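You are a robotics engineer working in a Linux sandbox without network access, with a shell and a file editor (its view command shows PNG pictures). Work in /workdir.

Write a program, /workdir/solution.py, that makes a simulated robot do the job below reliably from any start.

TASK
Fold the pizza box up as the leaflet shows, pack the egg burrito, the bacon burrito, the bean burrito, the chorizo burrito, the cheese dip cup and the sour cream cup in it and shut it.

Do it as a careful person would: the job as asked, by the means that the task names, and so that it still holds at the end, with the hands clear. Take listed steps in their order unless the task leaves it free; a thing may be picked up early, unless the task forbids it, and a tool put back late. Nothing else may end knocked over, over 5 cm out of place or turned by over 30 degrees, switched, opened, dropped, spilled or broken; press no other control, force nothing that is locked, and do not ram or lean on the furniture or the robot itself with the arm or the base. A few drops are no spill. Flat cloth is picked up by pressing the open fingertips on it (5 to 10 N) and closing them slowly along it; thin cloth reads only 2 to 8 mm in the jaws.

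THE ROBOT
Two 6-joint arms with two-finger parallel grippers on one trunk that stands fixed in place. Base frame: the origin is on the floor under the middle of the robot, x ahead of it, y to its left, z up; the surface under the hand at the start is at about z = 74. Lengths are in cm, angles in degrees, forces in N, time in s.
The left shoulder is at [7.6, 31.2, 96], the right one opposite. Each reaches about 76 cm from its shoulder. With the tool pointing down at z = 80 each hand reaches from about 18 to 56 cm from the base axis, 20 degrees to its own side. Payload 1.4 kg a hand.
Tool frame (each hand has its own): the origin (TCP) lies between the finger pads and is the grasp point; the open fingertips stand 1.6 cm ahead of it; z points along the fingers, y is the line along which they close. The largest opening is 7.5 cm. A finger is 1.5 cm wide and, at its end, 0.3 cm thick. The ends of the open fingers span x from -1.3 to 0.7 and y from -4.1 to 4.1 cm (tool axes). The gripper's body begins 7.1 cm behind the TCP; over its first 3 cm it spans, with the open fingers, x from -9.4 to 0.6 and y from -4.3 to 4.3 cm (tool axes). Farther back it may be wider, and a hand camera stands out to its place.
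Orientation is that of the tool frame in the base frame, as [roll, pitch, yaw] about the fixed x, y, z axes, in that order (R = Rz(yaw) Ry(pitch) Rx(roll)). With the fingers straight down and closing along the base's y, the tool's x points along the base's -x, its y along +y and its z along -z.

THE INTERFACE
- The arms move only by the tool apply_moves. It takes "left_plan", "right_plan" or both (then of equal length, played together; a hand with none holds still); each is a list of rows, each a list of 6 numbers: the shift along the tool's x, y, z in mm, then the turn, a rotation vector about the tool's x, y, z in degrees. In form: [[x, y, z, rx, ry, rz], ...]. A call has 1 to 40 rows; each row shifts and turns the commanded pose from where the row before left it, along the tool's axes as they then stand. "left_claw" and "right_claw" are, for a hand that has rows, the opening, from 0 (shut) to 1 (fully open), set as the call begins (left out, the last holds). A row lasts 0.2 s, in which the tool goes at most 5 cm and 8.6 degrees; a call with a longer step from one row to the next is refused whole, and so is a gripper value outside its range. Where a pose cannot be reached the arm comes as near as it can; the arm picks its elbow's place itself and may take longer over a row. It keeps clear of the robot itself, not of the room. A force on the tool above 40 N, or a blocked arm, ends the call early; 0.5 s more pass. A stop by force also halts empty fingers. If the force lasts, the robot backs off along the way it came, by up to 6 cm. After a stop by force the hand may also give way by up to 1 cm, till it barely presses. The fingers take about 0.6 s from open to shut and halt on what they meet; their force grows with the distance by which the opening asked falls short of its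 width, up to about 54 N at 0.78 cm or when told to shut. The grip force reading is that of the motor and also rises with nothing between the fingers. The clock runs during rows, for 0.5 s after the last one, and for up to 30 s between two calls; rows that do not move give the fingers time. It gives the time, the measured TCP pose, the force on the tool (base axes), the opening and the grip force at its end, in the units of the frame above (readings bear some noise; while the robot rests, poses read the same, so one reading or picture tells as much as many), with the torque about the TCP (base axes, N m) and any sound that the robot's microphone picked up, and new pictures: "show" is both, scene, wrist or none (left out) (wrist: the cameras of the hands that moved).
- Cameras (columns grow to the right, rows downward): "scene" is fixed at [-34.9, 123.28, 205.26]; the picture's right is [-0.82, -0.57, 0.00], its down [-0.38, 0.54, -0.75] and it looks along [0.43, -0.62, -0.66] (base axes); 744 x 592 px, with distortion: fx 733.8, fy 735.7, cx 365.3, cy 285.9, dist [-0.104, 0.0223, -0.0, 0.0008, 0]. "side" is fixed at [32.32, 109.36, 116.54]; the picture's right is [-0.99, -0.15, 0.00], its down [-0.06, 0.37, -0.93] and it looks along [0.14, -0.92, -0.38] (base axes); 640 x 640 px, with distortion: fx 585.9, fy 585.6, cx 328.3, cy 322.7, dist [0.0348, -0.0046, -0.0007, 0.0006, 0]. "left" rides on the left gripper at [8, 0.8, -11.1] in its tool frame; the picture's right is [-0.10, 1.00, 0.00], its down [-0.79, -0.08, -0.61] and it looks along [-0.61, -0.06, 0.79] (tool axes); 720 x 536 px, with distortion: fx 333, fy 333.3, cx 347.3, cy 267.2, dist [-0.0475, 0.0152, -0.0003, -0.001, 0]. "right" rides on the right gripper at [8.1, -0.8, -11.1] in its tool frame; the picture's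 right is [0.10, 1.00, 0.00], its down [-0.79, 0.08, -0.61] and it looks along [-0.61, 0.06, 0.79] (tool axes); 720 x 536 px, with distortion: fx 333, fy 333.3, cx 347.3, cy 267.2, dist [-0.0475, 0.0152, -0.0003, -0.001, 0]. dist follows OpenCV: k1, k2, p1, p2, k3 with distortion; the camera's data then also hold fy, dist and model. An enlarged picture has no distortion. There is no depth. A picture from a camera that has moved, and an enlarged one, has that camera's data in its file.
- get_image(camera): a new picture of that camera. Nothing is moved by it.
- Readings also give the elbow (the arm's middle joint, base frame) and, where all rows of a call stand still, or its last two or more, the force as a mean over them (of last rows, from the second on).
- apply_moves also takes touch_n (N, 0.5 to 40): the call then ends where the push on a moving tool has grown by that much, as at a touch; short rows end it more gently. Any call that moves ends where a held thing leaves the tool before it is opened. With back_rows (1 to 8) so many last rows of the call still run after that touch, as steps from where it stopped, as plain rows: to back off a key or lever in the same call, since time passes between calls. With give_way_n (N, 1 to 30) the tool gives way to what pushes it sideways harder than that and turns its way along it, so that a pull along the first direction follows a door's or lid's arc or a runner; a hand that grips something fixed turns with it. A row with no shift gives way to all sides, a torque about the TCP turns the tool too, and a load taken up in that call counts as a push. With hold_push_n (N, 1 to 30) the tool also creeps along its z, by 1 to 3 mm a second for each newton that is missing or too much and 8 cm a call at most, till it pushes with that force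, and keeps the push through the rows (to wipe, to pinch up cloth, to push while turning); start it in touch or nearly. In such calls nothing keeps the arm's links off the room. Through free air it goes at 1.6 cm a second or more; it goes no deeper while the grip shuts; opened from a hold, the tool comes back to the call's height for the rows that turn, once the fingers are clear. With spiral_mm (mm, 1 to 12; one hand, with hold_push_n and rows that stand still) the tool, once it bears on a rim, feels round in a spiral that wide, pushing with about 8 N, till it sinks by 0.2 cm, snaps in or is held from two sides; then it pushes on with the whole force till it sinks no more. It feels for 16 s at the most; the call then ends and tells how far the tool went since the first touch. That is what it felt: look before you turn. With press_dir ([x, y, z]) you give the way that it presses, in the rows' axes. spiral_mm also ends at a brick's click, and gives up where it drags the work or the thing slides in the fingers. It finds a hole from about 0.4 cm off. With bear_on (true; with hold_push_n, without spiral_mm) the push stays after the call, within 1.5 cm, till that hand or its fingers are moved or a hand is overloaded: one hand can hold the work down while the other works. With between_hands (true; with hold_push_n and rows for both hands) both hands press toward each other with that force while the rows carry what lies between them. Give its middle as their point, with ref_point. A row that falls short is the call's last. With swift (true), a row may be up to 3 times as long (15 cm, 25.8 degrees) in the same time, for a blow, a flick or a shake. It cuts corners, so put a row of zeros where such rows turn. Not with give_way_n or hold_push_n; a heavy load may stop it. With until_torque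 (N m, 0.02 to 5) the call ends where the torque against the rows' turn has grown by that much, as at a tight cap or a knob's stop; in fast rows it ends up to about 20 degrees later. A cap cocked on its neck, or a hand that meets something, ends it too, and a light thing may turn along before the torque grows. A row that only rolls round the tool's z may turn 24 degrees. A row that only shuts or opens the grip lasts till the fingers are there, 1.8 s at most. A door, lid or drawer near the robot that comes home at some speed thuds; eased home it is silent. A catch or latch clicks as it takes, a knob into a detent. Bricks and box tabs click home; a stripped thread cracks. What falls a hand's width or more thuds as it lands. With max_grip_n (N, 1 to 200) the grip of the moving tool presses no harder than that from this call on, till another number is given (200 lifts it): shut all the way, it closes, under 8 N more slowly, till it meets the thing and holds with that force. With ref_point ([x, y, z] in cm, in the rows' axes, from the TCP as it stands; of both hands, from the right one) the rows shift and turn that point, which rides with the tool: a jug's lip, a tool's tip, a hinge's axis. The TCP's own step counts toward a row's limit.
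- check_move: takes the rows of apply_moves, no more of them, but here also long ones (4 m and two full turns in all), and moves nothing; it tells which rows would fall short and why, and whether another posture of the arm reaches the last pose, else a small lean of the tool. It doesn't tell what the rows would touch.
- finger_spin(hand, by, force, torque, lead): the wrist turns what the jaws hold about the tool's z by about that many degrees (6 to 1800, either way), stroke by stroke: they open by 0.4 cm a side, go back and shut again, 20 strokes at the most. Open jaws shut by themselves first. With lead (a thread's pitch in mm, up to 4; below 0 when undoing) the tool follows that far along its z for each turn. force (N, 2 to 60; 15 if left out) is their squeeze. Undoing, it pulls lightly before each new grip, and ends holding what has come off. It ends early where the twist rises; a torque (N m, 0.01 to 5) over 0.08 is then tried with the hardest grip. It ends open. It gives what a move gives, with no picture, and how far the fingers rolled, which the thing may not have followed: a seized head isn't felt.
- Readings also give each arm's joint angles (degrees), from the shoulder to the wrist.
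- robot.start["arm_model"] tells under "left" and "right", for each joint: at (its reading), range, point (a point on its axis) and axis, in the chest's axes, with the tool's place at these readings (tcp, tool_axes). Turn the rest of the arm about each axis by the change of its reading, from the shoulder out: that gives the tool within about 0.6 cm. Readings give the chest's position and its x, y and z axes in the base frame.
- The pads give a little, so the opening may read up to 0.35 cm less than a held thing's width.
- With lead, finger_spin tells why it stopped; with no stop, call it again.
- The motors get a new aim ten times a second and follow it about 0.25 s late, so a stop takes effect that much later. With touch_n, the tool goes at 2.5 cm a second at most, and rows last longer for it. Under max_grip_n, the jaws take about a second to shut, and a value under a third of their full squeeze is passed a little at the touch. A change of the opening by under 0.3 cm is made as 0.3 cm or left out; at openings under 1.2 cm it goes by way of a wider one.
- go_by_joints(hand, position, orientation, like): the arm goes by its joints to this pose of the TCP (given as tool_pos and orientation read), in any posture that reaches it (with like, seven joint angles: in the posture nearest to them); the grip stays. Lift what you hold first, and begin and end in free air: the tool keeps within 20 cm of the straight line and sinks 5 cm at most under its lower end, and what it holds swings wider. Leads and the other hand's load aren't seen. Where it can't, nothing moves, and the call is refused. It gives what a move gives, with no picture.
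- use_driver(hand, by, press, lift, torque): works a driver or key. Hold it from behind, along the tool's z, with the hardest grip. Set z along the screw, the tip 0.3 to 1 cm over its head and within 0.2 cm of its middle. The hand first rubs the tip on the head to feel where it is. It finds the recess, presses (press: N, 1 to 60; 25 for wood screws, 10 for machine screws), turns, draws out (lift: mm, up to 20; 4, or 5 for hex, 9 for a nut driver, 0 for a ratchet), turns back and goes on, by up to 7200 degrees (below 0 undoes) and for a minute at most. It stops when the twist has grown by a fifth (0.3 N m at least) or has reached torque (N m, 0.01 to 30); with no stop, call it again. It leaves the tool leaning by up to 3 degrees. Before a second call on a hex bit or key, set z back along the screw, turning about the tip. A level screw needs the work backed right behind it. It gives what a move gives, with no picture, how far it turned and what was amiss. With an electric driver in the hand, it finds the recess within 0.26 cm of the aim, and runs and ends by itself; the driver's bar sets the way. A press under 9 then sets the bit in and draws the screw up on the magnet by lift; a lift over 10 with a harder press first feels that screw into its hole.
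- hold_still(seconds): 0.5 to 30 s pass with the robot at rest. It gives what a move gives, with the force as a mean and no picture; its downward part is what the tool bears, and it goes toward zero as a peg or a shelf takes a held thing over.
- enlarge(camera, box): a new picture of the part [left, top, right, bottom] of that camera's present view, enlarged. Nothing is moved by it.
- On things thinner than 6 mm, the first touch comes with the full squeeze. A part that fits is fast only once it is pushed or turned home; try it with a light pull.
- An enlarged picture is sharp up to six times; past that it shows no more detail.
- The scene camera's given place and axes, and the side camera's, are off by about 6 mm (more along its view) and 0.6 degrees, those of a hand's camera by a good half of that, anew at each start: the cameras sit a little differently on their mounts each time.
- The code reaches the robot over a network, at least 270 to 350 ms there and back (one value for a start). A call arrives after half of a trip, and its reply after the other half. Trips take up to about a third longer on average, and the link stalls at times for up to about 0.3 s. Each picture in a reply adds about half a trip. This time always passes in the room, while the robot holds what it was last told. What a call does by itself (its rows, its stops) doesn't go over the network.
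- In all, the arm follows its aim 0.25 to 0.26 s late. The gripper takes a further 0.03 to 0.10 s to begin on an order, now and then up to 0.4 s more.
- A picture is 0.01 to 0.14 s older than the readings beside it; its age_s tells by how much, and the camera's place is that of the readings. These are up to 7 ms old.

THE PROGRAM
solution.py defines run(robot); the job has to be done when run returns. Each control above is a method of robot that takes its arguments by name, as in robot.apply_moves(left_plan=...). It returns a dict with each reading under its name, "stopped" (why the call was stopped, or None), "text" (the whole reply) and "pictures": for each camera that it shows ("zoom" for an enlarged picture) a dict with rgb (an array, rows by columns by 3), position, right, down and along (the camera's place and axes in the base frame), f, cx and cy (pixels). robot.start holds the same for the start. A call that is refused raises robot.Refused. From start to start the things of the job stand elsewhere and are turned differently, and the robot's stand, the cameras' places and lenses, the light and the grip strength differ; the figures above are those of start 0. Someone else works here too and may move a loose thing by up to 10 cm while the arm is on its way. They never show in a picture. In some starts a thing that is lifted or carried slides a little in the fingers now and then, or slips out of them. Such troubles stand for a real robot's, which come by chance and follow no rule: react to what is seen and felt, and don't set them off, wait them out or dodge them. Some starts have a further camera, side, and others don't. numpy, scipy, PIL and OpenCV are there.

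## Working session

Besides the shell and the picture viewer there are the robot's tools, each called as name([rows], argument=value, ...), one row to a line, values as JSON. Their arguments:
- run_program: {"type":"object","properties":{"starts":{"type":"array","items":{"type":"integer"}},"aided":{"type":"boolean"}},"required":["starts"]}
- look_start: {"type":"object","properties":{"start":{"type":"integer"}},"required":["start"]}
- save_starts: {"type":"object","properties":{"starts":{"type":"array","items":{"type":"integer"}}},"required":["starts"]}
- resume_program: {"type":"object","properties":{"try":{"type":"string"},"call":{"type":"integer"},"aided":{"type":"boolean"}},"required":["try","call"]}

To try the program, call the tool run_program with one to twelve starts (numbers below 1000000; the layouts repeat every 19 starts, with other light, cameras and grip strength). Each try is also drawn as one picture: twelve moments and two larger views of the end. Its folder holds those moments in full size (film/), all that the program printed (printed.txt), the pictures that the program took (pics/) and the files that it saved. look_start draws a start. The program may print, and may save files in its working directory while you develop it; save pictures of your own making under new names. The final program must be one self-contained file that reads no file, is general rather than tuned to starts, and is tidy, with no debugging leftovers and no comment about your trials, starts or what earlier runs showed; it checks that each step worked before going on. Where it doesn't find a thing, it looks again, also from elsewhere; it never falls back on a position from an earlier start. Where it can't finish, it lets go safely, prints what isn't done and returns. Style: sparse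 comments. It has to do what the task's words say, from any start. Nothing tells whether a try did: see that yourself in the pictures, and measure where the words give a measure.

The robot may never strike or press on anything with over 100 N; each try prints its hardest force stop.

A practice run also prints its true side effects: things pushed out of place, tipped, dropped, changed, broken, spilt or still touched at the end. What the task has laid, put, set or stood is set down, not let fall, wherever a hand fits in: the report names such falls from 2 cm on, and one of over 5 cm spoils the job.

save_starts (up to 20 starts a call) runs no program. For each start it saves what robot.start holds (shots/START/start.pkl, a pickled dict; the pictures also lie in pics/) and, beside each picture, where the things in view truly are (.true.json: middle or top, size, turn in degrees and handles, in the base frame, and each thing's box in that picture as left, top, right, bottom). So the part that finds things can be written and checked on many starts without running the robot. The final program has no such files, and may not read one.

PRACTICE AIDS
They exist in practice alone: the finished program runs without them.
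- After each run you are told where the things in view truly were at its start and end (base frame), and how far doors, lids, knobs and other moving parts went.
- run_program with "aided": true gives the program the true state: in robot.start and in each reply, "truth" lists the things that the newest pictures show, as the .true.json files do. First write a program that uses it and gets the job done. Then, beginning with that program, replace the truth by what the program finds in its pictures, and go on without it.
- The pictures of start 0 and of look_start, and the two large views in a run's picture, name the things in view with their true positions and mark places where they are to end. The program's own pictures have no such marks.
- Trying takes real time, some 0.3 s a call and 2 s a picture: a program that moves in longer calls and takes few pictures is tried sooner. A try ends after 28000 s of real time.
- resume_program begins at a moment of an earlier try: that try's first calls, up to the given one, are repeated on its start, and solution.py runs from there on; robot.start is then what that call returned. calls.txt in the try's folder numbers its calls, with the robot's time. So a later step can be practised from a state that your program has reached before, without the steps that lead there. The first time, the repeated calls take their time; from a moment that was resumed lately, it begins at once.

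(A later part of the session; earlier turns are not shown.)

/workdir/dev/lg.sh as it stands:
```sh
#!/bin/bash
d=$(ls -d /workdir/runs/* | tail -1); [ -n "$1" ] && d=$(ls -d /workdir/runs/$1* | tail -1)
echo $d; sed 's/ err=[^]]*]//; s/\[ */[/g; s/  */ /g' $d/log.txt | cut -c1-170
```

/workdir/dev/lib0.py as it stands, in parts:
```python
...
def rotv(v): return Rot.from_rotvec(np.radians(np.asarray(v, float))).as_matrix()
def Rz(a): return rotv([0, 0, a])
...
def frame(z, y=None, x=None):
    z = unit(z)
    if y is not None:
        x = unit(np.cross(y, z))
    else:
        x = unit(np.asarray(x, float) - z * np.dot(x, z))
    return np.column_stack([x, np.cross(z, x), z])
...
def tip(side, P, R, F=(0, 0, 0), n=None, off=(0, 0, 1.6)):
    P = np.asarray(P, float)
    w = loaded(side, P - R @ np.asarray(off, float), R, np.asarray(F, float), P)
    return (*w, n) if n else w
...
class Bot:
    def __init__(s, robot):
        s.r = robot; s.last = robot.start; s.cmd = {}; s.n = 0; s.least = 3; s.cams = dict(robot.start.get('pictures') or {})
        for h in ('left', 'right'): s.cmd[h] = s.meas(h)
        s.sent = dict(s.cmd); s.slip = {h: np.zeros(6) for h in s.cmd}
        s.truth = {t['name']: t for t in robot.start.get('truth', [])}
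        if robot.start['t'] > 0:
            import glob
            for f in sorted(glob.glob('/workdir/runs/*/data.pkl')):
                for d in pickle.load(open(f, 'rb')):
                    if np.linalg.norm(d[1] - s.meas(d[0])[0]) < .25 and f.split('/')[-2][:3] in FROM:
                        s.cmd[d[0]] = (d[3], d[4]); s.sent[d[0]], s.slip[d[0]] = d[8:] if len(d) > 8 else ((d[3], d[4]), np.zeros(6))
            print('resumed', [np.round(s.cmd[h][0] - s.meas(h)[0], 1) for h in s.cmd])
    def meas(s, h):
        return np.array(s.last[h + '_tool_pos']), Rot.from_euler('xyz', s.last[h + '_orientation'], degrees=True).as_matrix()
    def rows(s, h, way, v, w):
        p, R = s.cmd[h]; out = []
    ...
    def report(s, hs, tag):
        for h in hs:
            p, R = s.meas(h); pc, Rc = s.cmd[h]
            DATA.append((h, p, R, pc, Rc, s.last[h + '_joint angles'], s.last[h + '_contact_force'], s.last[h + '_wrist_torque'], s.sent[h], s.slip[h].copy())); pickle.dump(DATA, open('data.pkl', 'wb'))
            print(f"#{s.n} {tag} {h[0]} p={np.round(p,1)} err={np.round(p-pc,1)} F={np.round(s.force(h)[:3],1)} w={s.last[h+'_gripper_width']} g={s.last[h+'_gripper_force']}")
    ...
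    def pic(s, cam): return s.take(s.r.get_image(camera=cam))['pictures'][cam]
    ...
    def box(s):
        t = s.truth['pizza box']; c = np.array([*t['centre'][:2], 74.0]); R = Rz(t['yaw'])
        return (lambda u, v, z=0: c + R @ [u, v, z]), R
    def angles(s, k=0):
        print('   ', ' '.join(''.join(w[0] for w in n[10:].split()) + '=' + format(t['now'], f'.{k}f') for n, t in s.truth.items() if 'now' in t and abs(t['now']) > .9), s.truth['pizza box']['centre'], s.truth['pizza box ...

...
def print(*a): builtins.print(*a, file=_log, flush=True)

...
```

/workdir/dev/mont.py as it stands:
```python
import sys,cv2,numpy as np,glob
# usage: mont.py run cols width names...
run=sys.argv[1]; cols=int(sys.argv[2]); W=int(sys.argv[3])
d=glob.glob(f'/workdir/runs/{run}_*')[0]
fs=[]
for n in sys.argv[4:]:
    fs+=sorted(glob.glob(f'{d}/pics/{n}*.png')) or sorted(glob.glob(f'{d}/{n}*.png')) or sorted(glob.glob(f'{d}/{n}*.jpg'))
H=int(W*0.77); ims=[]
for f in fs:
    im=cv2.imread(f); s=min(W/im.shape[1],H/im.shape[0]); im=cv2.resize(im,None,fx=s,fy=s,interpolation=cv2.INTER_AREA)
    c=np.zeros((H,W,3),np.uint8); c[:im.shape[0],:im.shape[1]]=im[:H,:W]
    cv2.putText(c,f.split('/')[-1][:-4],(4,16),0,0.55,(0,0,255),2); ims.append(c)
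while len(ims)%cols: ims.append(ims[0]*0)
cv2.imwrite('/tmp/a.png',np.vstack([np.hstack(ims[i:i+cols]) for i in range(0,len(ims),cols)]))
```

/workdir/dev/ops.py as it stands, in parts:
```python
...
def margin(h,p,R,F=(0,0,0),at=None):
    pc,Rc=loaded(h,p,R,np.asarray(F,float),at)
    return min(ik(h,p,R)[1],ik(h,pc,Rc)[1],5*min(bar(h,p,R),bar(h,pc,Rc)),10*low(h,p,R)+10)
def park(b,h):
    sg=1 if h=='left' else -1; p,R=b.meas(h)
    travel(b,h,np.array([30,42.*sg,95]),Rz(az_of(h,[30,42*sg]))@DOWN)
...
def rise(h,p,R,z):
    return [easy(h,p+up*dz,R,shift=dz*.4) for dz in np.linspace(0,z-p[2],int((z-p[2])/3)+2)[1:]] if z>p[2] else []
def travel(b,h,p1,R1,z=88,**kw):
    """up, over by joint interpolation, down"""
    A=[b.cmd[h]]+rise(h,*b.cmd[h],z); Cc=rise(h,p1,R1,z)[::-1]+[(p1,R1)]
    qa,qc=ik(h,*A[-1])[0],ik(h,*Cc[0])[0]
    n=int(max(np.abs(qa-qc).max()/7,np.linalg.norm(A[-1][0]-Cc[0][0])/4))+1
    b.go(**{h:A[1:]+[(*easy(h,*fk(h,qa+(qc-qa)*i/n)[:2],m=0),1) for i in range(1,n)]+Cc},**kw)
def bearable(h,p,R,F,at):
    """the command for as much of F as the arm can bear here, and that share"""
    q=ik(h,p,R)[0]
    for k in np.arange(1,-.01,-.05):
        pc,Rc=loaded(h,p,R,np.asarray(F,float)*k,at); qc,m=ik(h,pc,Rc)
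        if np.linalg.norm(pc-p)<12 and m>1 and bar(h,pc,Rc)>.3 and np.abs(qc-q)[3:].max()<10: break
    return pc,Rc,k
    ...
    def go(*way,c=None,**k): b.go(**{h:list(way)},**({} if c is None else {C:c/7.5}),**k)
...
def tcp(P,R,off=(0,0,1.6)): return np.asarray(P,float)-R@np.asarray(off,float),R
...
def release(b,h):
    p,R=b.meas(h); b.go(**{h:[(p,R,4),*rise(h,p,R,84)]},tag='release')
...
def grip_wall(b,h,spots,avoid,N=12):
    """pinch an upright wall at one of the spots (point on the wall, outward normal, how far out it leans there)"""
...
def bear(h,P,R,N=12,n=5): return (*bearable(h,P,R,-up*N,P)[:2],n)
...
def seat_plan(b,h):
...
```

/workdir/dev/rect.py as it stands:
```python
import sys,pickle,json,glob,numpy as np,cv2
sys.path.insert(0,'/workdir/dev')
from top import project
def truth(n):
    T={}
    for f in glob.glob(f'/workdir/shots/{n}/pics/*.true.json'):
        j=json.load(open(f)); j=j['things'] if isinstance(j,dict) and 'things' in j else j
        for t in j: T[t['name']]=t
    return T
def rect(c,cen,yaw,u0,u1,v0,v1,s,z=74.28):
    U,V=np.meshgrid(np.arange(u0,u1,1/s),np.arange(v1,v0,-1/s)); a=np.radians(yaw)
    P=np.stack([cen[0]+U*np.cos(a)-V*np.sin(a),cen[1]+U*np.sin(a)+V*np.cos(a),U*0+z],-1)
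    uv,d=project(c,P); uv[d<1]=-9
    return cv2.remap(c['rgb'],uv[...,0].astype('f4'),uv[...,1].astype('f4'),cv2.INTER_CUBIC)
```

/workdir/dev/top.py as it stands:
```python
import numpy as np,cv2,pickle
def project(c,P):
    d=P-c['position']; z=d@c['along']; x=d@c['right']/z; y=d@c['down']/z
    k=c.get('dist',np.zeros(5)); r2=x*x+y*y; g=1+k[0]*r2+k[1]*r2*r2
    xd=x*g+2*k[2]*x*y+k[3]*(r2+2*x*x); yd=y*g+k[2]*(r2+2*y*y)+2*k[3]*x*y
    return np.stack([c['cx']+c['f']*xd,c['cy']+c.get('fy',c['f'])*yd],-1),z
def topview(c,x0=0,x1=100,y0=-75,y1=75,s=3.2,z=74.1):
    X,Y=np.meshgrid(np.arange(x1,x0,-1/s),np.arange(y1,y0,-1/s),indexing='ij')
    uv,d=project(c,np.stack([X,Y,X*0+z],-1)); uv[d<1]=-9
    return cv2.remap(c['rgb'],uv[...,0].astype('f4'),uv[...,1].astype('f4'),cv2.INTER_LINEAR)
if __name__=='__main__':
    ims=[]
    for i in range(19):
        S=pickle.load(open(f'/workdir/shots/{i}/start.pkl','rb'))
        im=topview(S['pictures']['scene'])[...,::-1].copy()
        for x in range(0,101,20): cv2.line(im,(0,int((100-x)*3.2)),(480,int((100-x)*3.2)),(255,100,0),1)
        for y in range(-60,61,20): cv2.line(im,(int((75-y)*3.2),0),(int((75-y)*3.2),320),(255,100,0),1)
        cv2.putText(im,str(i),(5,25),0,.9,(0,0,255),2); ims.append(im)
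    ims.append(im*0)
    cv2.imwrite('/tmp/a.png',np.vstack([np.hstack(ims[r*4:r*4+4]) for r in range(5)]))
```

```bash
cd /workdir; bash dev/lg.sh; ls runs/056*/pics; python3 dev/mont.py 056 2 700 '*zoom'
```

```text
/workdir/runs/056_start10
resumed [array([0., 0., 0.]), array([1.5, -0.9, 0.1])]
#2 l p=[41.7 9.4 84.2] F=[-0.5 0.5 14.2] w=3.77 g=0.0
(np.float64(0.8194336188824753), array([50.25184124, -0.04795713, 81.3260621 ]), array([[-0.89951905, -0.375 , 0.22414387],
 [-0.375 , 0.39951905, -0.8365163 ],
 [0.22414387, -0.8365163 , -0.5 ]]))
 gap 2.4 arms 2.4 at #3 row 33 [array([50., -0., 84.])]
#3 l p=[48. 1.4 77.9] F=[5.8 -5.9 10.9] w=7.45 g=0.0
 iw=109.0 fw=90.4 wt=71.1 rs=91.4 rfe=89.9 ls=88.4 [36.6, -2.1, 74.3] 19.0 1
#8 r p=[39.3 -11.8 77.5] F=[1.8 -0.4 -0.6] w=0.85 g=54.7
 iw=109.2 fw=90.4 wt=71.0 rs=91.3 rfe=89.9 ls=88.4 lfe=89.9 [36.6, -2.1, 74.3] 19.0 1
198_side.json
198_side.png
199_scene.json
199_scene.png
202_right.json
202_right.png
203_left.json
203_left.png
204_zoom.json
204_zoom.png
205_zoom.json
205_zoom.png
207_right.json
207_right.png
208_left.json
208_left.png
210_zoom.json
210_zoom.png
211_zoom.json
211_zoom.png
```

View /tmp/a.png

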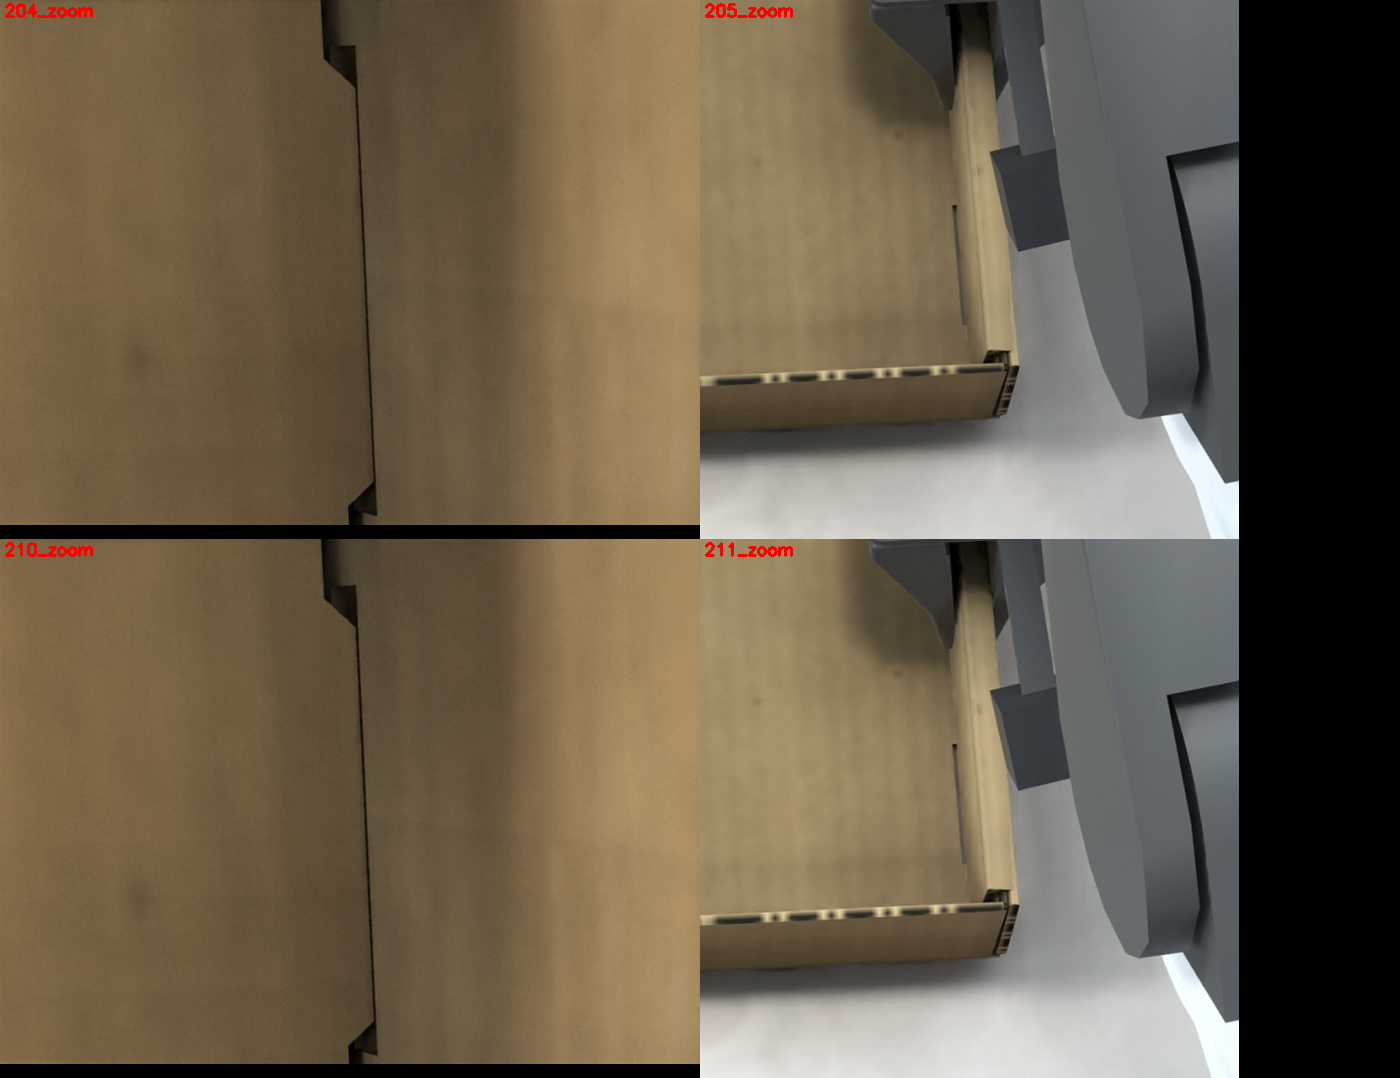

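```bash
cd /workdir; python3 - <<'E'
s=open('dev/lib0.py').read()
old=s[s.index("            for f in sorted(glob.glob('/workdir/runs/*/data.pkl')):"):s.index("            print('resumed'")]
new='''            for f in sorted(glob.glob('/workdir/runs/*/data.pkl')):
                if f.split('/')[-2][:3] not in FROM: continue
                D = pickle.load(open(f, 'rb'))
                for h in s.cmd:
                    c = [d for d in D if d[0] == h and (d[10] <= robot.start['t'] + .01 if len(d) > 10 else np.linalg.norm(d[1] - s.meas(h)[0]) < 1.)]
                    if c and len(c[0]) <= 10: c = sorted(c, key=lambda d: -np.linalg.norm(d[1] - s.meas(h)[0]))
                    if c: d = c[-1]; s.cmd[h] = (d[3], d[4]); s.sent[h], s.slip[h] = d[8:10]
'''
s=s.replace(old,new).replace("s.sent[h], s.slip[h].copy()))","s.sent[h], s.slip[h].copy(), s.last['t']))")
open('dev/lib0.py','w').write(s)
E
python3 - <<'E'
import pickle,numpy as np
for d in pickle.load(open('/workdir/runs/050_start10/data.pkl','rb')): print(d[0],np.round(d[1],1),np.round(d[3]-d[1],1))
E
sed -n '155,165p' runs/050_start10/calls.txt | cut -c1-200; head -12 runs/056_start10/text.txt | cut -c1-200
```

```text
right [ 44.1 -24.   81.7] [ 0.5 -0.3  0.5]
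right [ 41.4 -15.2  84.6] [0.2 0.5 0.7]
left [26.8  3.2 76.6] [-1.   1.7 -1.4]
right [ 40.5 -12.   82.1] [-0.1  0.7 -1.5]
left [26.8  3.2 76.7] [-0.   0.1 -0.1]
left [26.9  3.2 84.6] [-0.1 -0.   0.4]
left [46.5  8.7 81.8] [-0.1  0.2 -0. ]
left [46.5  8.8 77.4] [-0.1  0.1 -0.1]
left [45.9  8.5 77.5] [-0.3  0.2 -0.2]
left [44.6  9.4 77.1] [-4.6  1.8 -4. ]
right [ 40.  -11.4  79.4] [ 0.6 -1.1 -1.3]
right [ 40.2 -12.2  77.4] [ 0.9 -1.8 -0.7]
right [ 40.  -12.1  77.1] [ 1.2 -2.4 -0.6]
right [ 39.4 -11.   77.3] [ 1.5 -0.9  0.1]
right [ 39.4 -11.   77. ] [ 0.8 -1.3 -1.9]
right [ 40.  -11.2  83.5] [ 0.8 -0.7  0.5]
155 293.5 s apply_moves
156 293.9 s get_image
157 294.4 s get_image
158 297.0 s apply_moves
159 297.4 s get_image
160 297.9 s get_image
161 300.1 s apply_moves
162 300.5 s get_image
163 301.0 s get_image
164 303.6 s apply_moves
165 303.9 s get_image
# 1 None taken
# 2 None t: 300.9
left_tool_pos: [41.7, 9.42, 84.24]
left_orientation: [174.1, 20.7, 104.0]
left_contact_force: [-0.7, 0.3, -2.3]
left_wrist_torque: [-0.08, -0.08, 0.03]
left_gripper_width: 3.77
left_gripper_force: 0.0
left_joint angles: [29.9, 26.7, 0.0, 103.7, 30.8, 79.5, -43.3]
left_elbow: [17.99, 23.1, 119.6]
right_tool_pos: [39.52, -11.43, 77.4]
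right_orientation: [178.3, -2.0, -161.3]
```

```bash
cd /workdir; cat > solution.py <<'E'
import sys; sys.path.insert(0,'/workdir/dev')
from ops import *
def run(robot):
    FROM.append('050'); b=Bot(robot); b.pic('scene'); W,B=b.box(); h='right'; g='left'; v=B[:,1]
    def look(): b.pic(h); b.angles(1)
    p,R,P,Q=seat_plan(b,h)
    b.go(right=[(*b.meas(h),3)],rc=3.5/7.5,max_grip_n=200); b.go(right=[(*b.meas(h),2)])
    b.go(right=[(p+v*.9,R,10)]); look()
    b.go(right=[(p,R,8)],rc=.75/7.5,tag='light'); look()
    b.go(right=[(p,R,3)],tag='light'); look()
    b.go(left=[(*b.meas(g),4)]); b.go(left=[(*b.meas(g),2),*rise(g,*b.meas(g),88)],lc=.5,max_grip_n=200); look()
    W,B=b.box(); p,R,P,Q=seat_plan(b,h)
    travel(b,g,*tcp(P+up*3+B[:,0]*2,Q),lc=0)
    b.go(left=[tcp(P+up*1.5,Q,(-.3,0,1.6))]); b.pic(g); b.pic('side')
    for N in (3,8,14,20):
        b.go(left=[(*bearable(g,*tcp(P,Q,(-.3,0,1.6)),-up*N,P)[:2],6)],tag='top'); look()
    b.pic(g); b.pic('side')
    b.go(right=[(p,R,6)],rc=2/7.5,tag='open'); look()
    release(b,g); look()
    p,R=b.meas(h)
    b.go(right=[(p,R,3)],rc=.6,max_grip_n=200); b.go(right=rise(h,p,R,84),tag='off'); look()
E
python3 dev/dry.py 10 37.2 -1.8 18
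```

```text
Traceback (most recent call last):
  File "/workdir/dev/dry.py", line 34, in <module>
    runpy.run_path('/workdir/solution.py')['run'](Mock()); print('dry ok')
    ~~~~~~~~~~~~~~~~~~~~~~~~~~~~~~~~~~~~~~~~~~~~~^^^^^^^^
  File "/workdir/solution.py", line 13, in run
    travel(b,g,*tcp(P+up*3+B[:,0]*2,Q),lc=0)
    ~~~~~~^^^^^^^^^^^^^^^^^^^^^^^^^^^^^^^^^^
  File "/workdir/dev/ops.py", line 25, in travel
    b.go(**{h:A[1:]+[(*easy(h,*fk(h,qa+(qc-qa)*i/n)[:2],m=0),1) for i in range(1,n)]+Cc},**kw)
    ~~~~^^^^^^^^^^^^^^^^^^^^^^^^^^^^^^^^^^^^^^^^^^^^^^^^^^^^^^^^^^^^^^^^^^^^^^^^^^^^^^^^^^^^^^
  File "/workdir/dev/lib0.py", line 101, in go
    if m[1] < 0: raise RuntimeError(f'REACH {h} {np.round(m[0])} {m[1]:.1f} {tag}')
                 ^^^^^^^^^^^^^^^^^^^^^^^^^^^^^^^^^^^^^^^^^^^^^^^^^^^^^^^^^^^^^^^^^^
RuntimeError: REACH left [ 37.  77.  14.  71.  63. -34.] -1.1 
```

resume_program(try="050_start10", call=160, aided=true)

```text
start 10: the program ran to its end; ended at 342 s after 33 calls; force stops 0; side effects: none; picture: runs/057_start10/film.png
truly, at the start (base frame, cm): pizza box middle [39.1, -0.7, 74.1], turned 25.0 degrees; egg burrito middle [30.6, -44.4, 75.8], turned -110.0 degrees; pizza box inside top [39.0, -0.6, 74.3], turned 25.0 degrees; bacon burrito middle [26.3, -29.7, 75.8], turned 110.0 degrees; bean burrito middle [58.6, -35.5, 75.8], turned 59.0 degrees; chorizo burrito middle [43.3, -40.5, 75.8], turned 118.0 degrees; cheese dip cup middle [61.8, 28.2, 75.7], turned -179.0 degrees; sour cream cup middle [72.3, 32.2, 75.7], turned -144.0 degrees; pizza box right lid wing middle [38.5, 28.5, 74.1], turned to 0.0 degrees (shut 90.0, open 0.0); pizza box lid flap middle [22.6, 34.4, 74.1], turned to 0.0 degrees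 (shut 90.0, open 0.0); pizza box lid middle [27.9, 23.1, 74.1], turned to 0.0 degrees (shut 90.0, open 0.0); pizza box right back ear middle [45.2, 16.7, 74.1], turned to 0.0 degrees (shut 90.0, open 0.0); pizza box left lid wing middle [17.0, 18.4, 74.1], turned to 0.0 degrees (shut 90.0, open 0.0); pizza box back wall middle [33.4, 11.4, 74.1], turned to -0.0 degrees (shut 90.0, open 0.0); peg tin middle [38.0, -94.0, 76.2], turned -90.0 degrees; pizza box left front ear middle [33.1, -18.2, 74.1], turned to -0.0 degrees (shut 90.0, open 0.0)
truly, at the end (base frame, cm): pizza box middle [36.2, -2.0, 74.2], turned 16.0 degrees; egg burrito middle [30.6, -44.4, 75.8], turned -110.0 degrees; pizza box inside top [36.2, -1.8, 74.3], turned 16.0 degrees; bacon burrito middle [26.3, -29.7, 75.8], turned 110.0 degrees; bean burrito middle [58.6, -35.5, 75.8], turned 59.0 degrees; chorizo burrito middle [43.3, -40.5, 75.8], turned 118.0 degrees; cheese dip cup middle [61.8, 28.2, 75.7], turned -179.0 degrees; sour cream cup middle [72.3, 32.2, 75.7], turned -144.0 degrees; pizza box left front ear middle [32.1, -13.9, 77.0], turned to 89.6 degrees (shut 90.0, open 0.0); pizza box wall top middle [39.1, -11.9, 79.7], turned to 80.7 degrees (shut 90.0, open 0.0); pizza box right front ear middle [46.1, -9.9, 77.0], turned to 89.6 degrees (shut 90.0, open 0.0); pizza box inner wall middle [39.0, -11.5, 77.1], turned to 98.5 degrees (shut 90.0, open 0.0); pizza box front wall middle [39.2, -12.2, 76.9], turned to 89.6 degrees (shut 90.0, open 0.0); pizza box left side middle [26.4, -4.8, 76.9], turned to 88.8 degrees (shut 90.0, open 0.0); pizza box right side middle [46.0, 0.9, 76.9], turned to 88.8 degrees (shut 90.0, open 0.0); pizza box right back ear middle [42.3, 13.6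, 76.9], turned to -0.0 degrees (shut 90.0, open 0.0)
truly, parts that move: pizza box right lid wing turns from 90 (shut) to 0 (open) degrees: 0 at the start, 0 to 0 on the way, 0 at the end; pizza box lid flap turns from 90 (shut) to 0 (open) degrees: 0 at the start, 0 to 0 on the way, 0 at the end; pizza box lid turns from 90 (shut) to 0 (open) degrees: 0 at the start, 0 to 0 on the way, 0 at the end; pizza box right back ear turns from 90 (shut) to 0 (open) degrees: 0 at the start, 0 to 0 on the way, -0 at the end; pizza box left lid wing turns from 90 (shut) to 0 (open) degrees: 0 at the start, 0 to 0 on the way, 0 at the end; pizza box back wall turns from 90 (shut) to 0 (open) degrees: -0 at the start, -0 to 0.4 on the way, 0.3 at the end; pizza box left front ear turns from 90 (shut) to 0 (open) degrees: -0 at the start, -0 to 89.8 on the way, 89.6 at the end; pizza box inner wall turns from 90 (shut) to 0 (open) degrees: 85.9 at the start, 75.1 to 111 on the way, 98.5 at the end
```

```bash
cd /workdir; bash dev/lg.sh; ls runs/057*/pics | grep -v json | tr '\n' ' '
```

```text
/workdir/runs/057_start10
resumed [array([-4.3, 2.3, -4. ]), array([1.5, -0.9, 0.1])]
seat (-1, 7.5, -6, 1, -30, 1, 12, 30, np.float64(3.2), np.float64(0.8999999999999999))
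#2 r p=[38.8 -10.4 77.3] F=[0.7 -1.2 0.1] w=3.47 g=0.1
#3 r p=[38.7 -10.3 77.3] F=[-0.1 -0.3 -0. ] w=3.5 g=1.4
 gap 1.8 arms 8.0 at #4 row 8 [array([34., -13., 77.])]
 gap 0.9 arms 8.5 at #4 row 9 [array([33., -13., 77.])]
#4 r p=[33.6 -11.7 77.6] F=[0.1 -3. -0.8] w=3.47 g=0.3
 iw=76.0 fw=89.9 wt=73.9 rs=91.5 rfe=89.6 ls=88.5 lfe=89.6 [36.6, -1.9, 74.2] 16.0 0
#6 light r p=[33.8 -13. 77.5] F=[-0.2 -1.4 -1.2] w=0.92 g=8.6
 iw=111.0 fw=90.3 wt=69.1 rs=91.5 rfe=89.6 ls=88.3 lfe=89.8 [36.5, -1.9, 74.2] 16.0 0
#8 light r p=[33.8 -13. 77.5] F=[-0.1 -1.4 -1.2] w=0.92 g=9.0
 iw=111.0 fw=90.3 wt=69.1 rs=91.5 rfe=89.6 ls=88.3 lfe=89.8 [36.5, -1.9, 74.2] 16.0 0
#10 l p=[44. 8.4 77.7] F=[2. -0.8 -4.4] w=0.54 g=55.1
#11 l p=[44.2 8.3 88.1] F=[-1. 0.6 -0.5] w=3.74 g=0.2
 iw=110.7 fw=90.1 wt=69.3 rs=88.3 rfe=89.7 ls=88.3 lfe=89.7 [36.3, -1.9, 74.2] 16.0 0
seat (-1, 7.5, -6, 1, -15, 1, 12, 30, np.float64(1.0), np.float64(0.95))
#13 l p=[46.6 -8.7 84.2] F=[-2.6 1.8 -2.8] w=0.0 g=37.4
#14 l p=[45.2 -9. 82.5] F=[-1.9 1.4 0.3] w=0.0 g=37.2
#17 top l p=[44.9 -8.7 81.4] F=[-1. 0. -3.6] w=0.0 g=37.0
 iw=109.2 fw=90.0 wt=70.9 rs=88.4 rfe=89.6 ls=88.4 lfe=89.6 [36.3, -1.9, 74.2] 16.0 0
#19 top l p=[44.9 -8.7 81.2] F=[-0.9 0. -8.3] w=0.0 g=37.2
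 iw=109.1 fw=89.9 wt=71.0 rs=88.4 rfe=89.6 ls=88.4 lfe=89.6 [36.2, -1.9, 74.2] 16.0 0
#21 top l p=[44.8 -8.6 81.1] F=[-0.8 0. -14. ] w=0.0 g=36.3
 iw=107.7 fw=89.9 wt=72.4 rs=88.4 rfe=89.6 ls=88.4 lfe=89.6 [36.2, -1.9, 74.1] 16.0 0
#23 top l p=[44.8 -8.5 80.9] F=[-0.4 -0.1 -19.2] w=0.0 g=37.2
 iw=101.1 fw=90.0 wt=79.2 rs=88.8 rfe=89.6 ls=88.8 lfe=89.6 [36.2, -1.9, 74.2] 16.0 0
#27 open r p=[31.3 -13.6 76.8] F=[0.8 -1.1 1.2] w=2.04 g=0.1
 iw=98.6 fw=89.9 wt=80.6 rs=88.8 rfe=89.6 ls=88.8 lfe=89.6 [36.2, -1.9, 74.2] 16.0 0
 gap -0.5 arms -0.5 at #29 release row 0 [array([42., -4., 74.])]
#29 release l p=[44.6 -9. 84.1] F=[-0.5 1.2 0.1] w=0.0 g=36.8
 iw=98.5 fw=89.6 wt=80.7 rs=88.8 rfe=89.6 ls=88.8 lfe=89.6 [36.2, -2.0, 74.2] 16.0 0
#31 r p=[30.8 -13.2 76.7] F=[1.2 -2.2 0.6] w=4.52 g=0.0
 gap -1.1 arms -1.1 at #32 off row 1 [array([33., -14., 82.])]
#32 off r p=[32.5 -13.2 83.8] F=[0.9 -1.7 1.4] w=4.52 g=0.0
 iw=98.5 fw=89.6 wt=80.7 rs=88.8 rfe=89.6 ls=88.8 lfe=89.6 [36.2, -2.0, 74.2] 16.0 0
198_side.png 199_scene.png 203_right.png 205_right.png 207_right.png 211_right.png 214_left.png 215_side.png 217_right.png 219_right.png 221_right.png 224_right.png 225_left.png 226_side.png 228_right.png 230_right.png 233_right.png 
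```

```bash
cd /workdir; grep -i -E "click|sound|heard|thud" runs/*/text.txt | cut -c1-200 | head; tail -8 runs/057_start10/calls.txt; python3 dev/mont.py 057 2 700 225_left 226_side 233_right 215_side
```

```text
186 333.0 s get_image
187 335.2 s apply_moves
188 335.5 s get_image
189 337.9 s apply_moves
190 338.2 s get_image
191 339.8 s apply_moves
192 341.3 s apply_moves
193 341.6 s get_image
```

View /tmp/a.png

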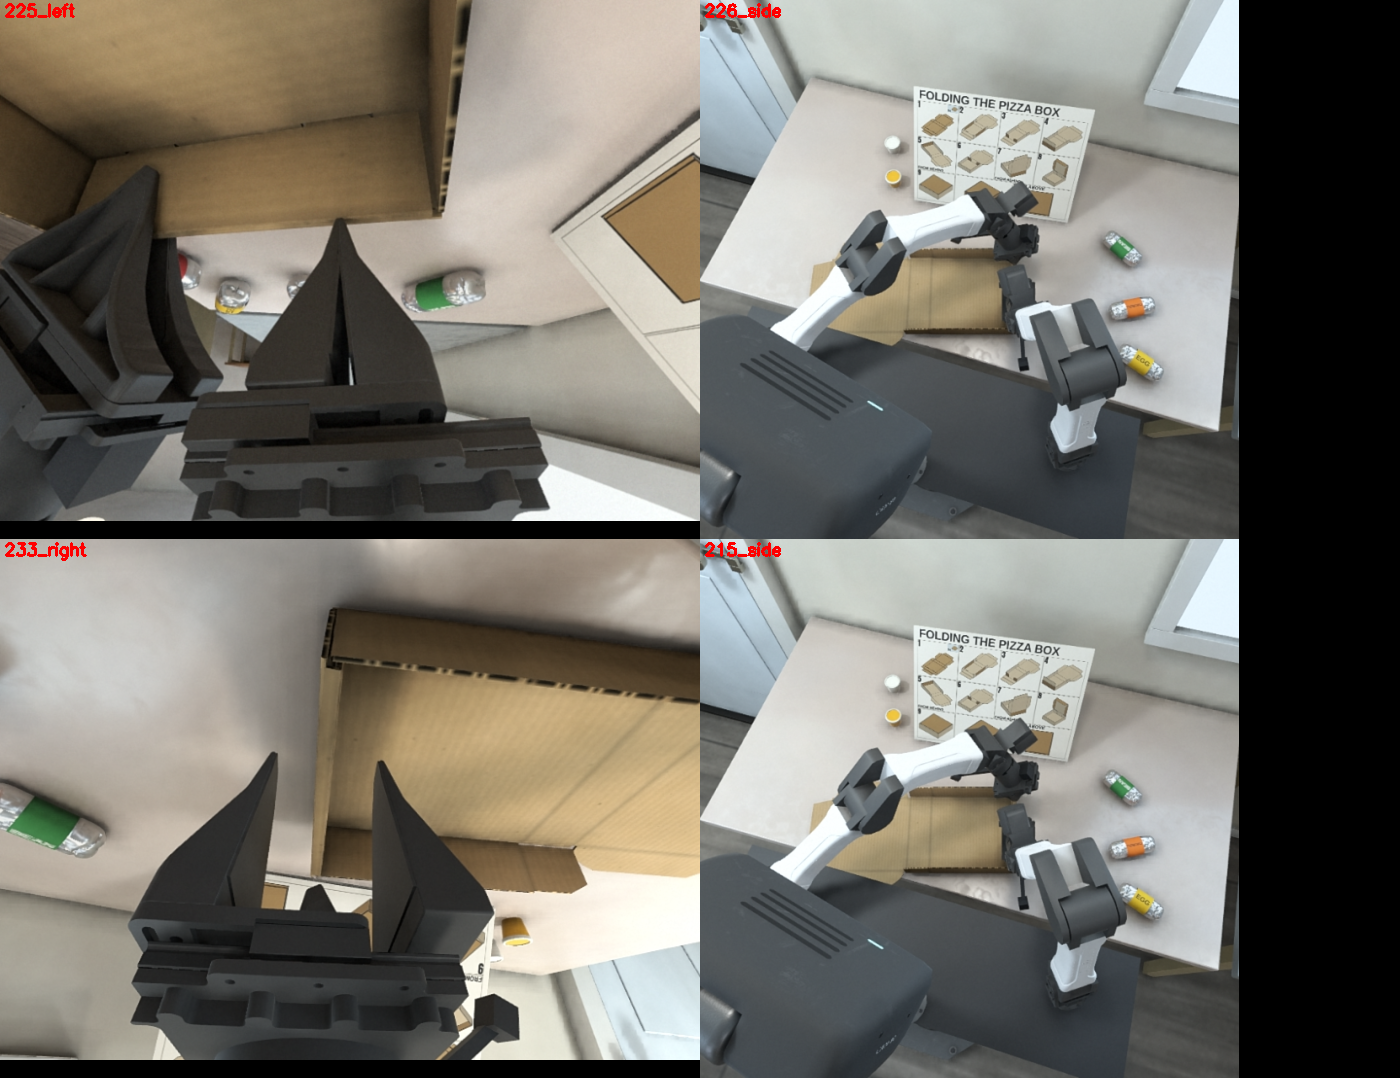

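```bash
cd /workdir; cat > solution.py <<'E'
import sys; sys.path.insert(0,'/workdir/dev')
from ops import *
def run(robot):
    FROM.append('057'); b=Bot(robot); b.pic('scene'); W,B=b.box(); h='right'; g='left'; v=B[:,1]
    def look(): b.pic(h); b.angles(1)
    park(b,g)
    P=W(0,-10.0,5.8)
    Q=max((frame(-up,x=v*s) for s in (1,-1)),key=lambda Q:margin(h,*tcp(P,Q)))
    travel(b,h,*tcp(P+up*2,Q,(-.3,0,1.6)),rc=0)
    for N in (5,15,22,27,31):
        pc,Rc,k=bearable(h,*tcp(P,Q,(-.3,0,1.6)),-up*N,P)
        b.go(right=[(pc,Rc,5)],tag=f'top{N*k:.0f}'); look()
    release(b,h); look()
E
python3 dev/dry.py 10 37.2 -1.8 18
```

```text
dry ok
```

resume_program(try="057_start10", call=193, aided=true)

```text
start 10: the program ran to its end; ended at 371 s after 15 calls; force stops 0; side effects: none; picture: runs/058_start10/film.png
truly, at the start (base frame, cm): pizza box middle [39.1, -0.7, 74.1], turned 25.0 degrees; egg burrito middle [30.6, -44.4, 75.8], turned -110.0 degrees; pizza box inside top [39.0, -0.6, 74.3], turned 25.0 degrees; bacon burrito middle [26.3, -29.7, 75.8], turned 110.0 degrees; bean burrito middle [58.6, -35.5, 75.8], turned 59.0 degrees; chorizo burrito middle [43.3, -40.5, 75.8], turned 118.0 degrees; cheese dip cup middle [61.8, 28.2, 75.7], turned -179.0 degrees; sour cream cup middle [72.3, 32.2, 75.7], turned -144.0 degrees; pizza box right lid wing middle [38.5, 28.5, 74.1], turned to 0.0 degrees (shut 90.0, open 0.0); pizza box lid flap middle [22.6, 34.4, 74.1], turned to 0.0 degrees (shut 90.0, open 0.0); pizza box lid middle [27.9, 23.1, 74.1], turned to 0.0 degrees (shut 90.0, open 0.0); pizza box right back ear middle [45.2, 16.7, 74.1], turned to 0.0 degrees (shut 90.0, open 0.0); pizza box left lid wing middle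 [17.0, 18.4, 74.1], turned to 0.0 degrees (shut 90.0, open 0.0); pizza box back wall middle [33.4, 11.4, 74.1], turned to -0.0 degrees (shut 90.0, open 0.0); peg tin middle [38.0, -94.0, 76.2], turned -90.0 degrees; pizza box left front ear middle [33.1, -18.2, 74.1], turned to -0.0 degrees (shut 90.0, open 0.0)
truly, at the end (base frame, cm): pizza box middle [36.2, -2.0, 74.2], turned 16.0 degrees; egg burrito middle [30.6, -44.4, 75.8], turned -110.0 degrees; pizza box inside top [36.2, -1.8, 74.3], turned 16.0 degrees; bacon burrito middle [26.3, -29.7, 75.8], turned 110.0 degrees; bean burrito middle [58.6, -35.5, 75.8], turned 59.0 degrees; chorizo burrito middle [43.3, -40.5, 75.8], turned 118.0 degrees; cheese dip cup middle [61.8, 28.2, 75.7], turned -179.0 degrees; sour cream cup middle [72.3, 32.2, 75.7], turned -144.0 degrees; pizza box wall top middle [39.1, -11.9, 79.6], turned to 90.9 degrees (shut 90.0, open 0.0); pizza box inner wall middle [39.0, -11.6, 76.9], turned to 88.4 degrees (shut 90.0, open 0.0); pizza box front wall middle [39.2, -12.2, 76.9], turned to 89.5 degrees (shut 90.0, open 0.0); pizza box right front ear middle [46.1, -9.9, 76.9], turned to 89.6 degrees (shut 90.0, open 0.0); pizza box left side middle [26.4, -4.8, 76.9], turned to 89.3 degrees (shut 90.0, open 0.0); pizza box right side middle [46.0, 0.9, 76.9], turned to 89.3 degrees (shut 90.0, open 0.0); pizza box lid flap middle [25.4, 35.3, 74.2], turned to 0.0 degrees (shut 90.0, open 0.0); pizza box back wall middle [32.5, 10.9, 74.2], turned to -0.1 degrees (shut 90.0, open 0.0)
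truly, parts that move: pizza box right lid wing turns from 90 (shut) to 0 (open) degrees: 0 at the start, 0 to 0 on the way, 0 at the end; pizza box lid flap turns from 90 (shut) to 0 (open) degrees: 0 at the start, 0 to 0 on the way, 0 at the end; pizza box lid turns from 90 (shut) to 0 (open) degrees: 0 at the start, 0 to 0 on the way, 0 at the end; pizza box right back ear turns from 90 (shut) to 0 (open) degrees: 0 at the start, 0 to 0 on the way, -0 at the end; pizza box left lid wing turns from 90 (shut) to 0 (open) degrees: 0 at the start, 0 to 0 on the way, 0 at the end; pizza box back wall turns from 90 (shut) to 0 (open) degrees: -0 at the start, -0.1 to 0.4 on the way, -0.1 at the end; pizza box left front ear turns from 90 (shut) to 0 (open) degrees: -0 at the start, -0 to 89.6 on the way, 89.6 at the end; pizza box inner wall turns from 90 (shut) to 0 (open) degrees: 85.9 at the start, 75.1 to 111 on the way, 88.4 at the end
```

```bash
cd /workdir; bash dev/lg.sh; ls runs/058*/pics | grep -v json | tr '\n' ' '
```

```text
/workdir/runs/058_start10
resumed [array([0.2, 0.5, -0.1]), array([0.5, -0.4, 0.2])]
 gap -1.0 arms -1.0 at #2 row 0 [array([45., -8., 86.])]
#2 l p=[30.3 42. 94.6] F=[-1.4 -0.3 1. ] w=0.0 g=37.7
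#3 r p=[38.5 -11.5 83. ] F=[0.7 -0.8 0.8] w=0.0 g=31.3
#4 top5 r p=[38. -11.5 81.2] F=[1.6 -1.2 -6. ] w=0.0 g=31.1
 lfe=89.6 wt=80.7 rfe=89.6 iw=98.5 fw=89.6 ls=88.8 rs=88.8 [36.2, -2.0, 74.2] 16.0 0
#6 top15 r p=[37.9 -11.5 81.1] F=[1.2 -1.3 -15.4] w=0.0 g=30.7
 lfe=89.6 wt=80.7 rfe=89.6 iw=98.4 fw=89.6 ls=88.8 rs=88.8 [36.2, -2.0, 74.2] 16.0 0
#8 top22 r p=[37.9 -11.6 81. ] F=[0.7 -1.3 -21.7] w=0.0 g=31.5
 lfe=89.6 wt=83.6 rfe=89.6 iw=95.6 fw=89.6 ls=88.9 rs=88.9 [36.2, -2.0, 74.2] 16.0 0
#10 top27 r p=[37.7 -11.7 80.7] F=[0.4 -1.3 -25.7] w=0.0 g=31.3
 lfe=89.6 wt=89.3 rfe=89.6 iw=90.0 fw=89.6 ls=89.1 rs=89.1 [36.2, -2.0, 74.2] 16.0 0
#12 top31 r p=[37.5 -11.7 80.4] F=[-0. -1.4 -28.2] w=0.0 g=30.7
 lfe=89.6 wt=90.9 rfe=89.6 iw=88.4 fw=89.6 ls=89.3 rs=89.3 [36.2, -2.0, 74.2] 16.0 0
#14 release r p=[37.3 -11.7 83.8] F=[0.1 0.1 0.5] w=0.0 g=30.9
 lfe=89.6 wt=90.9 rfe=89.6 iw=88.4 fw=89.5 ls=89.3 rs=89.3 [36.2, -2.0, 74.2] 16.0 0
234_right.png 235_scene.png 239_right.png 242_right.png 244_right.png 246_right.png 248_right.png 250_right.png 
```

```bash
cd /workdir; python3 - <<'E'
import sys; sys.path.insert(0,'dev')
from rect import *
ims=[]
for n in (0,9,2):
    S=pickle.load(open(f'shots/{n}/start.pkl','rb')); T=truth(n)['pizza box']
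    im=rect(S['pictures']['left'],T['centre'],T['yaw'],-18,18,6,45,14)[...,::-1].copy()
    for u in range(-15,16,5): cv2.line(im,((u+18)*14,0),((u+18)*14,8),(255,0,0),1)
    for v in range(10,45,5): cv2.line(im,(0,(45-v)*14),(8,(45-v)*14),(255,0,0),1)
    ims.append(im)
cv2.imwrite('/tmp/a.png',np.hstack(ims))
E
```

```text
(no output)
```

View /tmp/a.png

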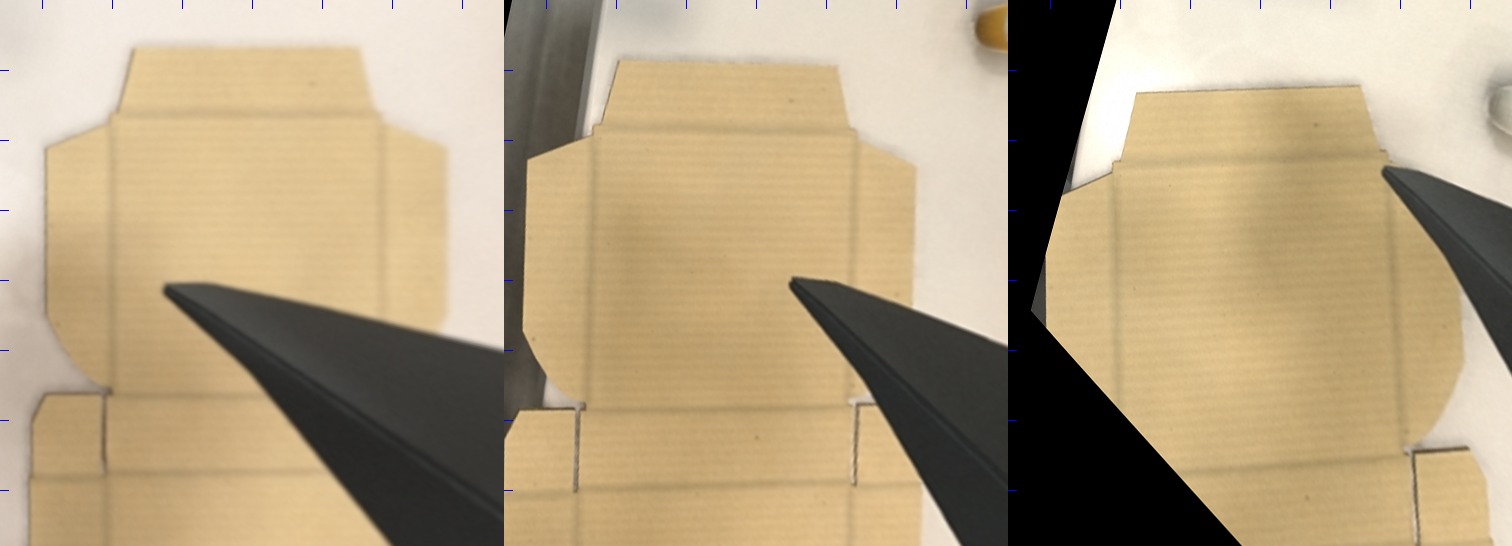

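```bash
cd /workdir; for d in runs/03[5-8]_* runs/04[7-9]* runs/05[07]*; do echo $d $(stat -c '%y' $d/solution.py | cut -c12-19) $(ls -t --full-time $d/pics | sed -n '2p;$p' | awk '{print substr($7,1,8)}') $(stat -c '%y' $d/log.txt | cut -c12-19) $(tail -1 $d/calls.txt) $(ls $d/pics/*.png | wc -l); done
```

```text
runs/035_start10 23:02:27 00:00:00 00:00:00 23:06:42 82 154.2 s get_image 18
runs/035_start2 23:02:23 00:00:00 00:00:00 23:04:48 38 80.2 s apply_moves 11
runs/035_start4 23:02:27 00:00:00 00:00:00 23:06:53 83 161.6 s get_image 18
runs/035_start9 23:02:18 00:00:00 00:00:00 23:07:07 92 175.1 s get_image 18
runs/036_start10 23:11:06 00:00:00 00:00:00 23:12:02 18 35.0 s get_image 9
runs/037_start10 23:13:58 00:00:00 00:00:00 23:16:18 52 104.8 s get_image 18
runs/037_start12 23:13:59 00:00:00 00:00:00 23:15:04 23 51.0 s apply_moves 11
runs/038_start10 23:18:42 00:00:00 00:00:00 23:21:51 80 157.2 s get_image 28
runs/038_start12 23:18:40 00:00:00 00:00:00 23:19:32 23 49.4 s get_image 9
runs/047_start10 00:02:26 00:00:00 00:00:00 00:05:52 149 284.0 s get_image 37
runs/048_start10 00:07:52 00:00:00 00:00:00 00:10:05 123 251.2 s get_image 12
runs/049_start10 00:11:38 00:00:00 00:00:00 00:13:34 148 283.9 s get_image 27
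runs/050_start10 00:16:09 00:00:00 00:00:00 00:18:19 166 304.4 s get_image 25
runs/057_start10 00:42:59 00:00:00 00:00:00 00:44:21 193 341.6 s get_image 17
```

```bash
cd /workdir; cat >> dev/ops.py <<'E'

def hold_front(b,h,u=0):
    W,B=b.box()
    return grip_wall(b,h,[(W(u,-10.3,3.6),-B[:,1],0)],[])
def shift(b,h,G,RG,c,yaw):
    W,B=b.box(); T=Rz(yaw)@B.T; G1=np.array([*c,74])+T@(G-W(0,0)); R1=T@RG
    b.go(**{h:[(G+up*.3,RG,2),(G1+up*.3,R1)]},v=1.5,w=2.5,tag='shift')
    b.go(**{h:[bear(h,G1,R1,10)]}); b.pic('scene'); b.pic(h); b.angles()
    return G1,R1
def back_ear(b,h,su,wend):
    W,B=b.box(); u=B[:,0]*su; v=B[:,1]; H=W(su*10.15,10.3,2.6); C=h[0]+'c'; w=6.2
    def pos(a): a=np.radians(a); return H+4.2*(v*np.cos(a)-u*np.sin(a))+.8*(u*np.cos(a)+v*np.sin(a))+u*w/2
    def m(a): a=np.radians(a); return u*np.cos(a)+v*np.sin(a)
    Rs=[rotv(-v*t)@frame(-up,x=v*sx) for t in (0,7,14,21) for sx in (-1,1)]
    R=max(Rs,key=lambda R:min(5,*(margin(h,*tcp(pos(a),R)) for a in (-15,90,130)))+R[2,2]*-20-R[:,0]@v*.5)
    print('ear',su,np.round(R[:,0]@v),np.round(R[:,2],2))
    def look(): b.pic(h); b.angles(1)
    travel(b,h,*tcp(pos(-15),R),z=84,**{C:w/7.5},max_grip_n=200)
    b.go(**{h:[tip(h,pos(a),R,-m(a)*1.5,2) for a in range(0,136,15)]},tag='sweep'); look()
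    P=H-v*3.2-u*(wend/2-.15)
    b.go(**{h:[(*tcp(P,R),4),(*tcp(P,R),3)],C:wend/7.5},tag='squeeze'); look()
    b.go(**{h:[(*tcp(P,R),2)],C:3/7.5}); b.go(**{h:rise(h,*tcp(P,R),84)},tag='out'); look()
E
cat > solution.py <<'E'
import sys; sys.path.insert(0,'/workdir/dev')
from ops import *
def run(robot):
    FROM.append('058'); b=Bot(robot); b.pic('scene')
    G,RG=hold_front(b,'right')
    G,RG=shift(b,'right',G,RG,(40,-3),0)
    back_ear(b,'left',-1,1.9)
    back_ear(b,'left',1,.5)
E
python3 dev/dry.py 10 40 -3 0; grep -E "gap|ear|grip" /tmp/dry/log.txt; tail -1 runs/058*/calls.txt
```

```text
dry ok
grip 0 37 9 1.0 -1 0
#5 grip r p=[ 40.  -13.3  77.6] err=[0. 0. 0.] F=[41.7  7.6  9.8] w=0 g=10
ear -1 1.0 [ 0.  0. -1.]
   gap 2.2 arms 11.7 at #10  row 23 [array([26., 11., 81.])]
   gap 1.6 arms 11.6 at #10  row 24 [array([25., 11., 80.])]
   gap 1.0 arms 11.7 at #10  row 25 [array([25., 11., 78.])]
ear 1 1.0 [ 0.12  0.   -0.99]
208 370.4 s get_image
```

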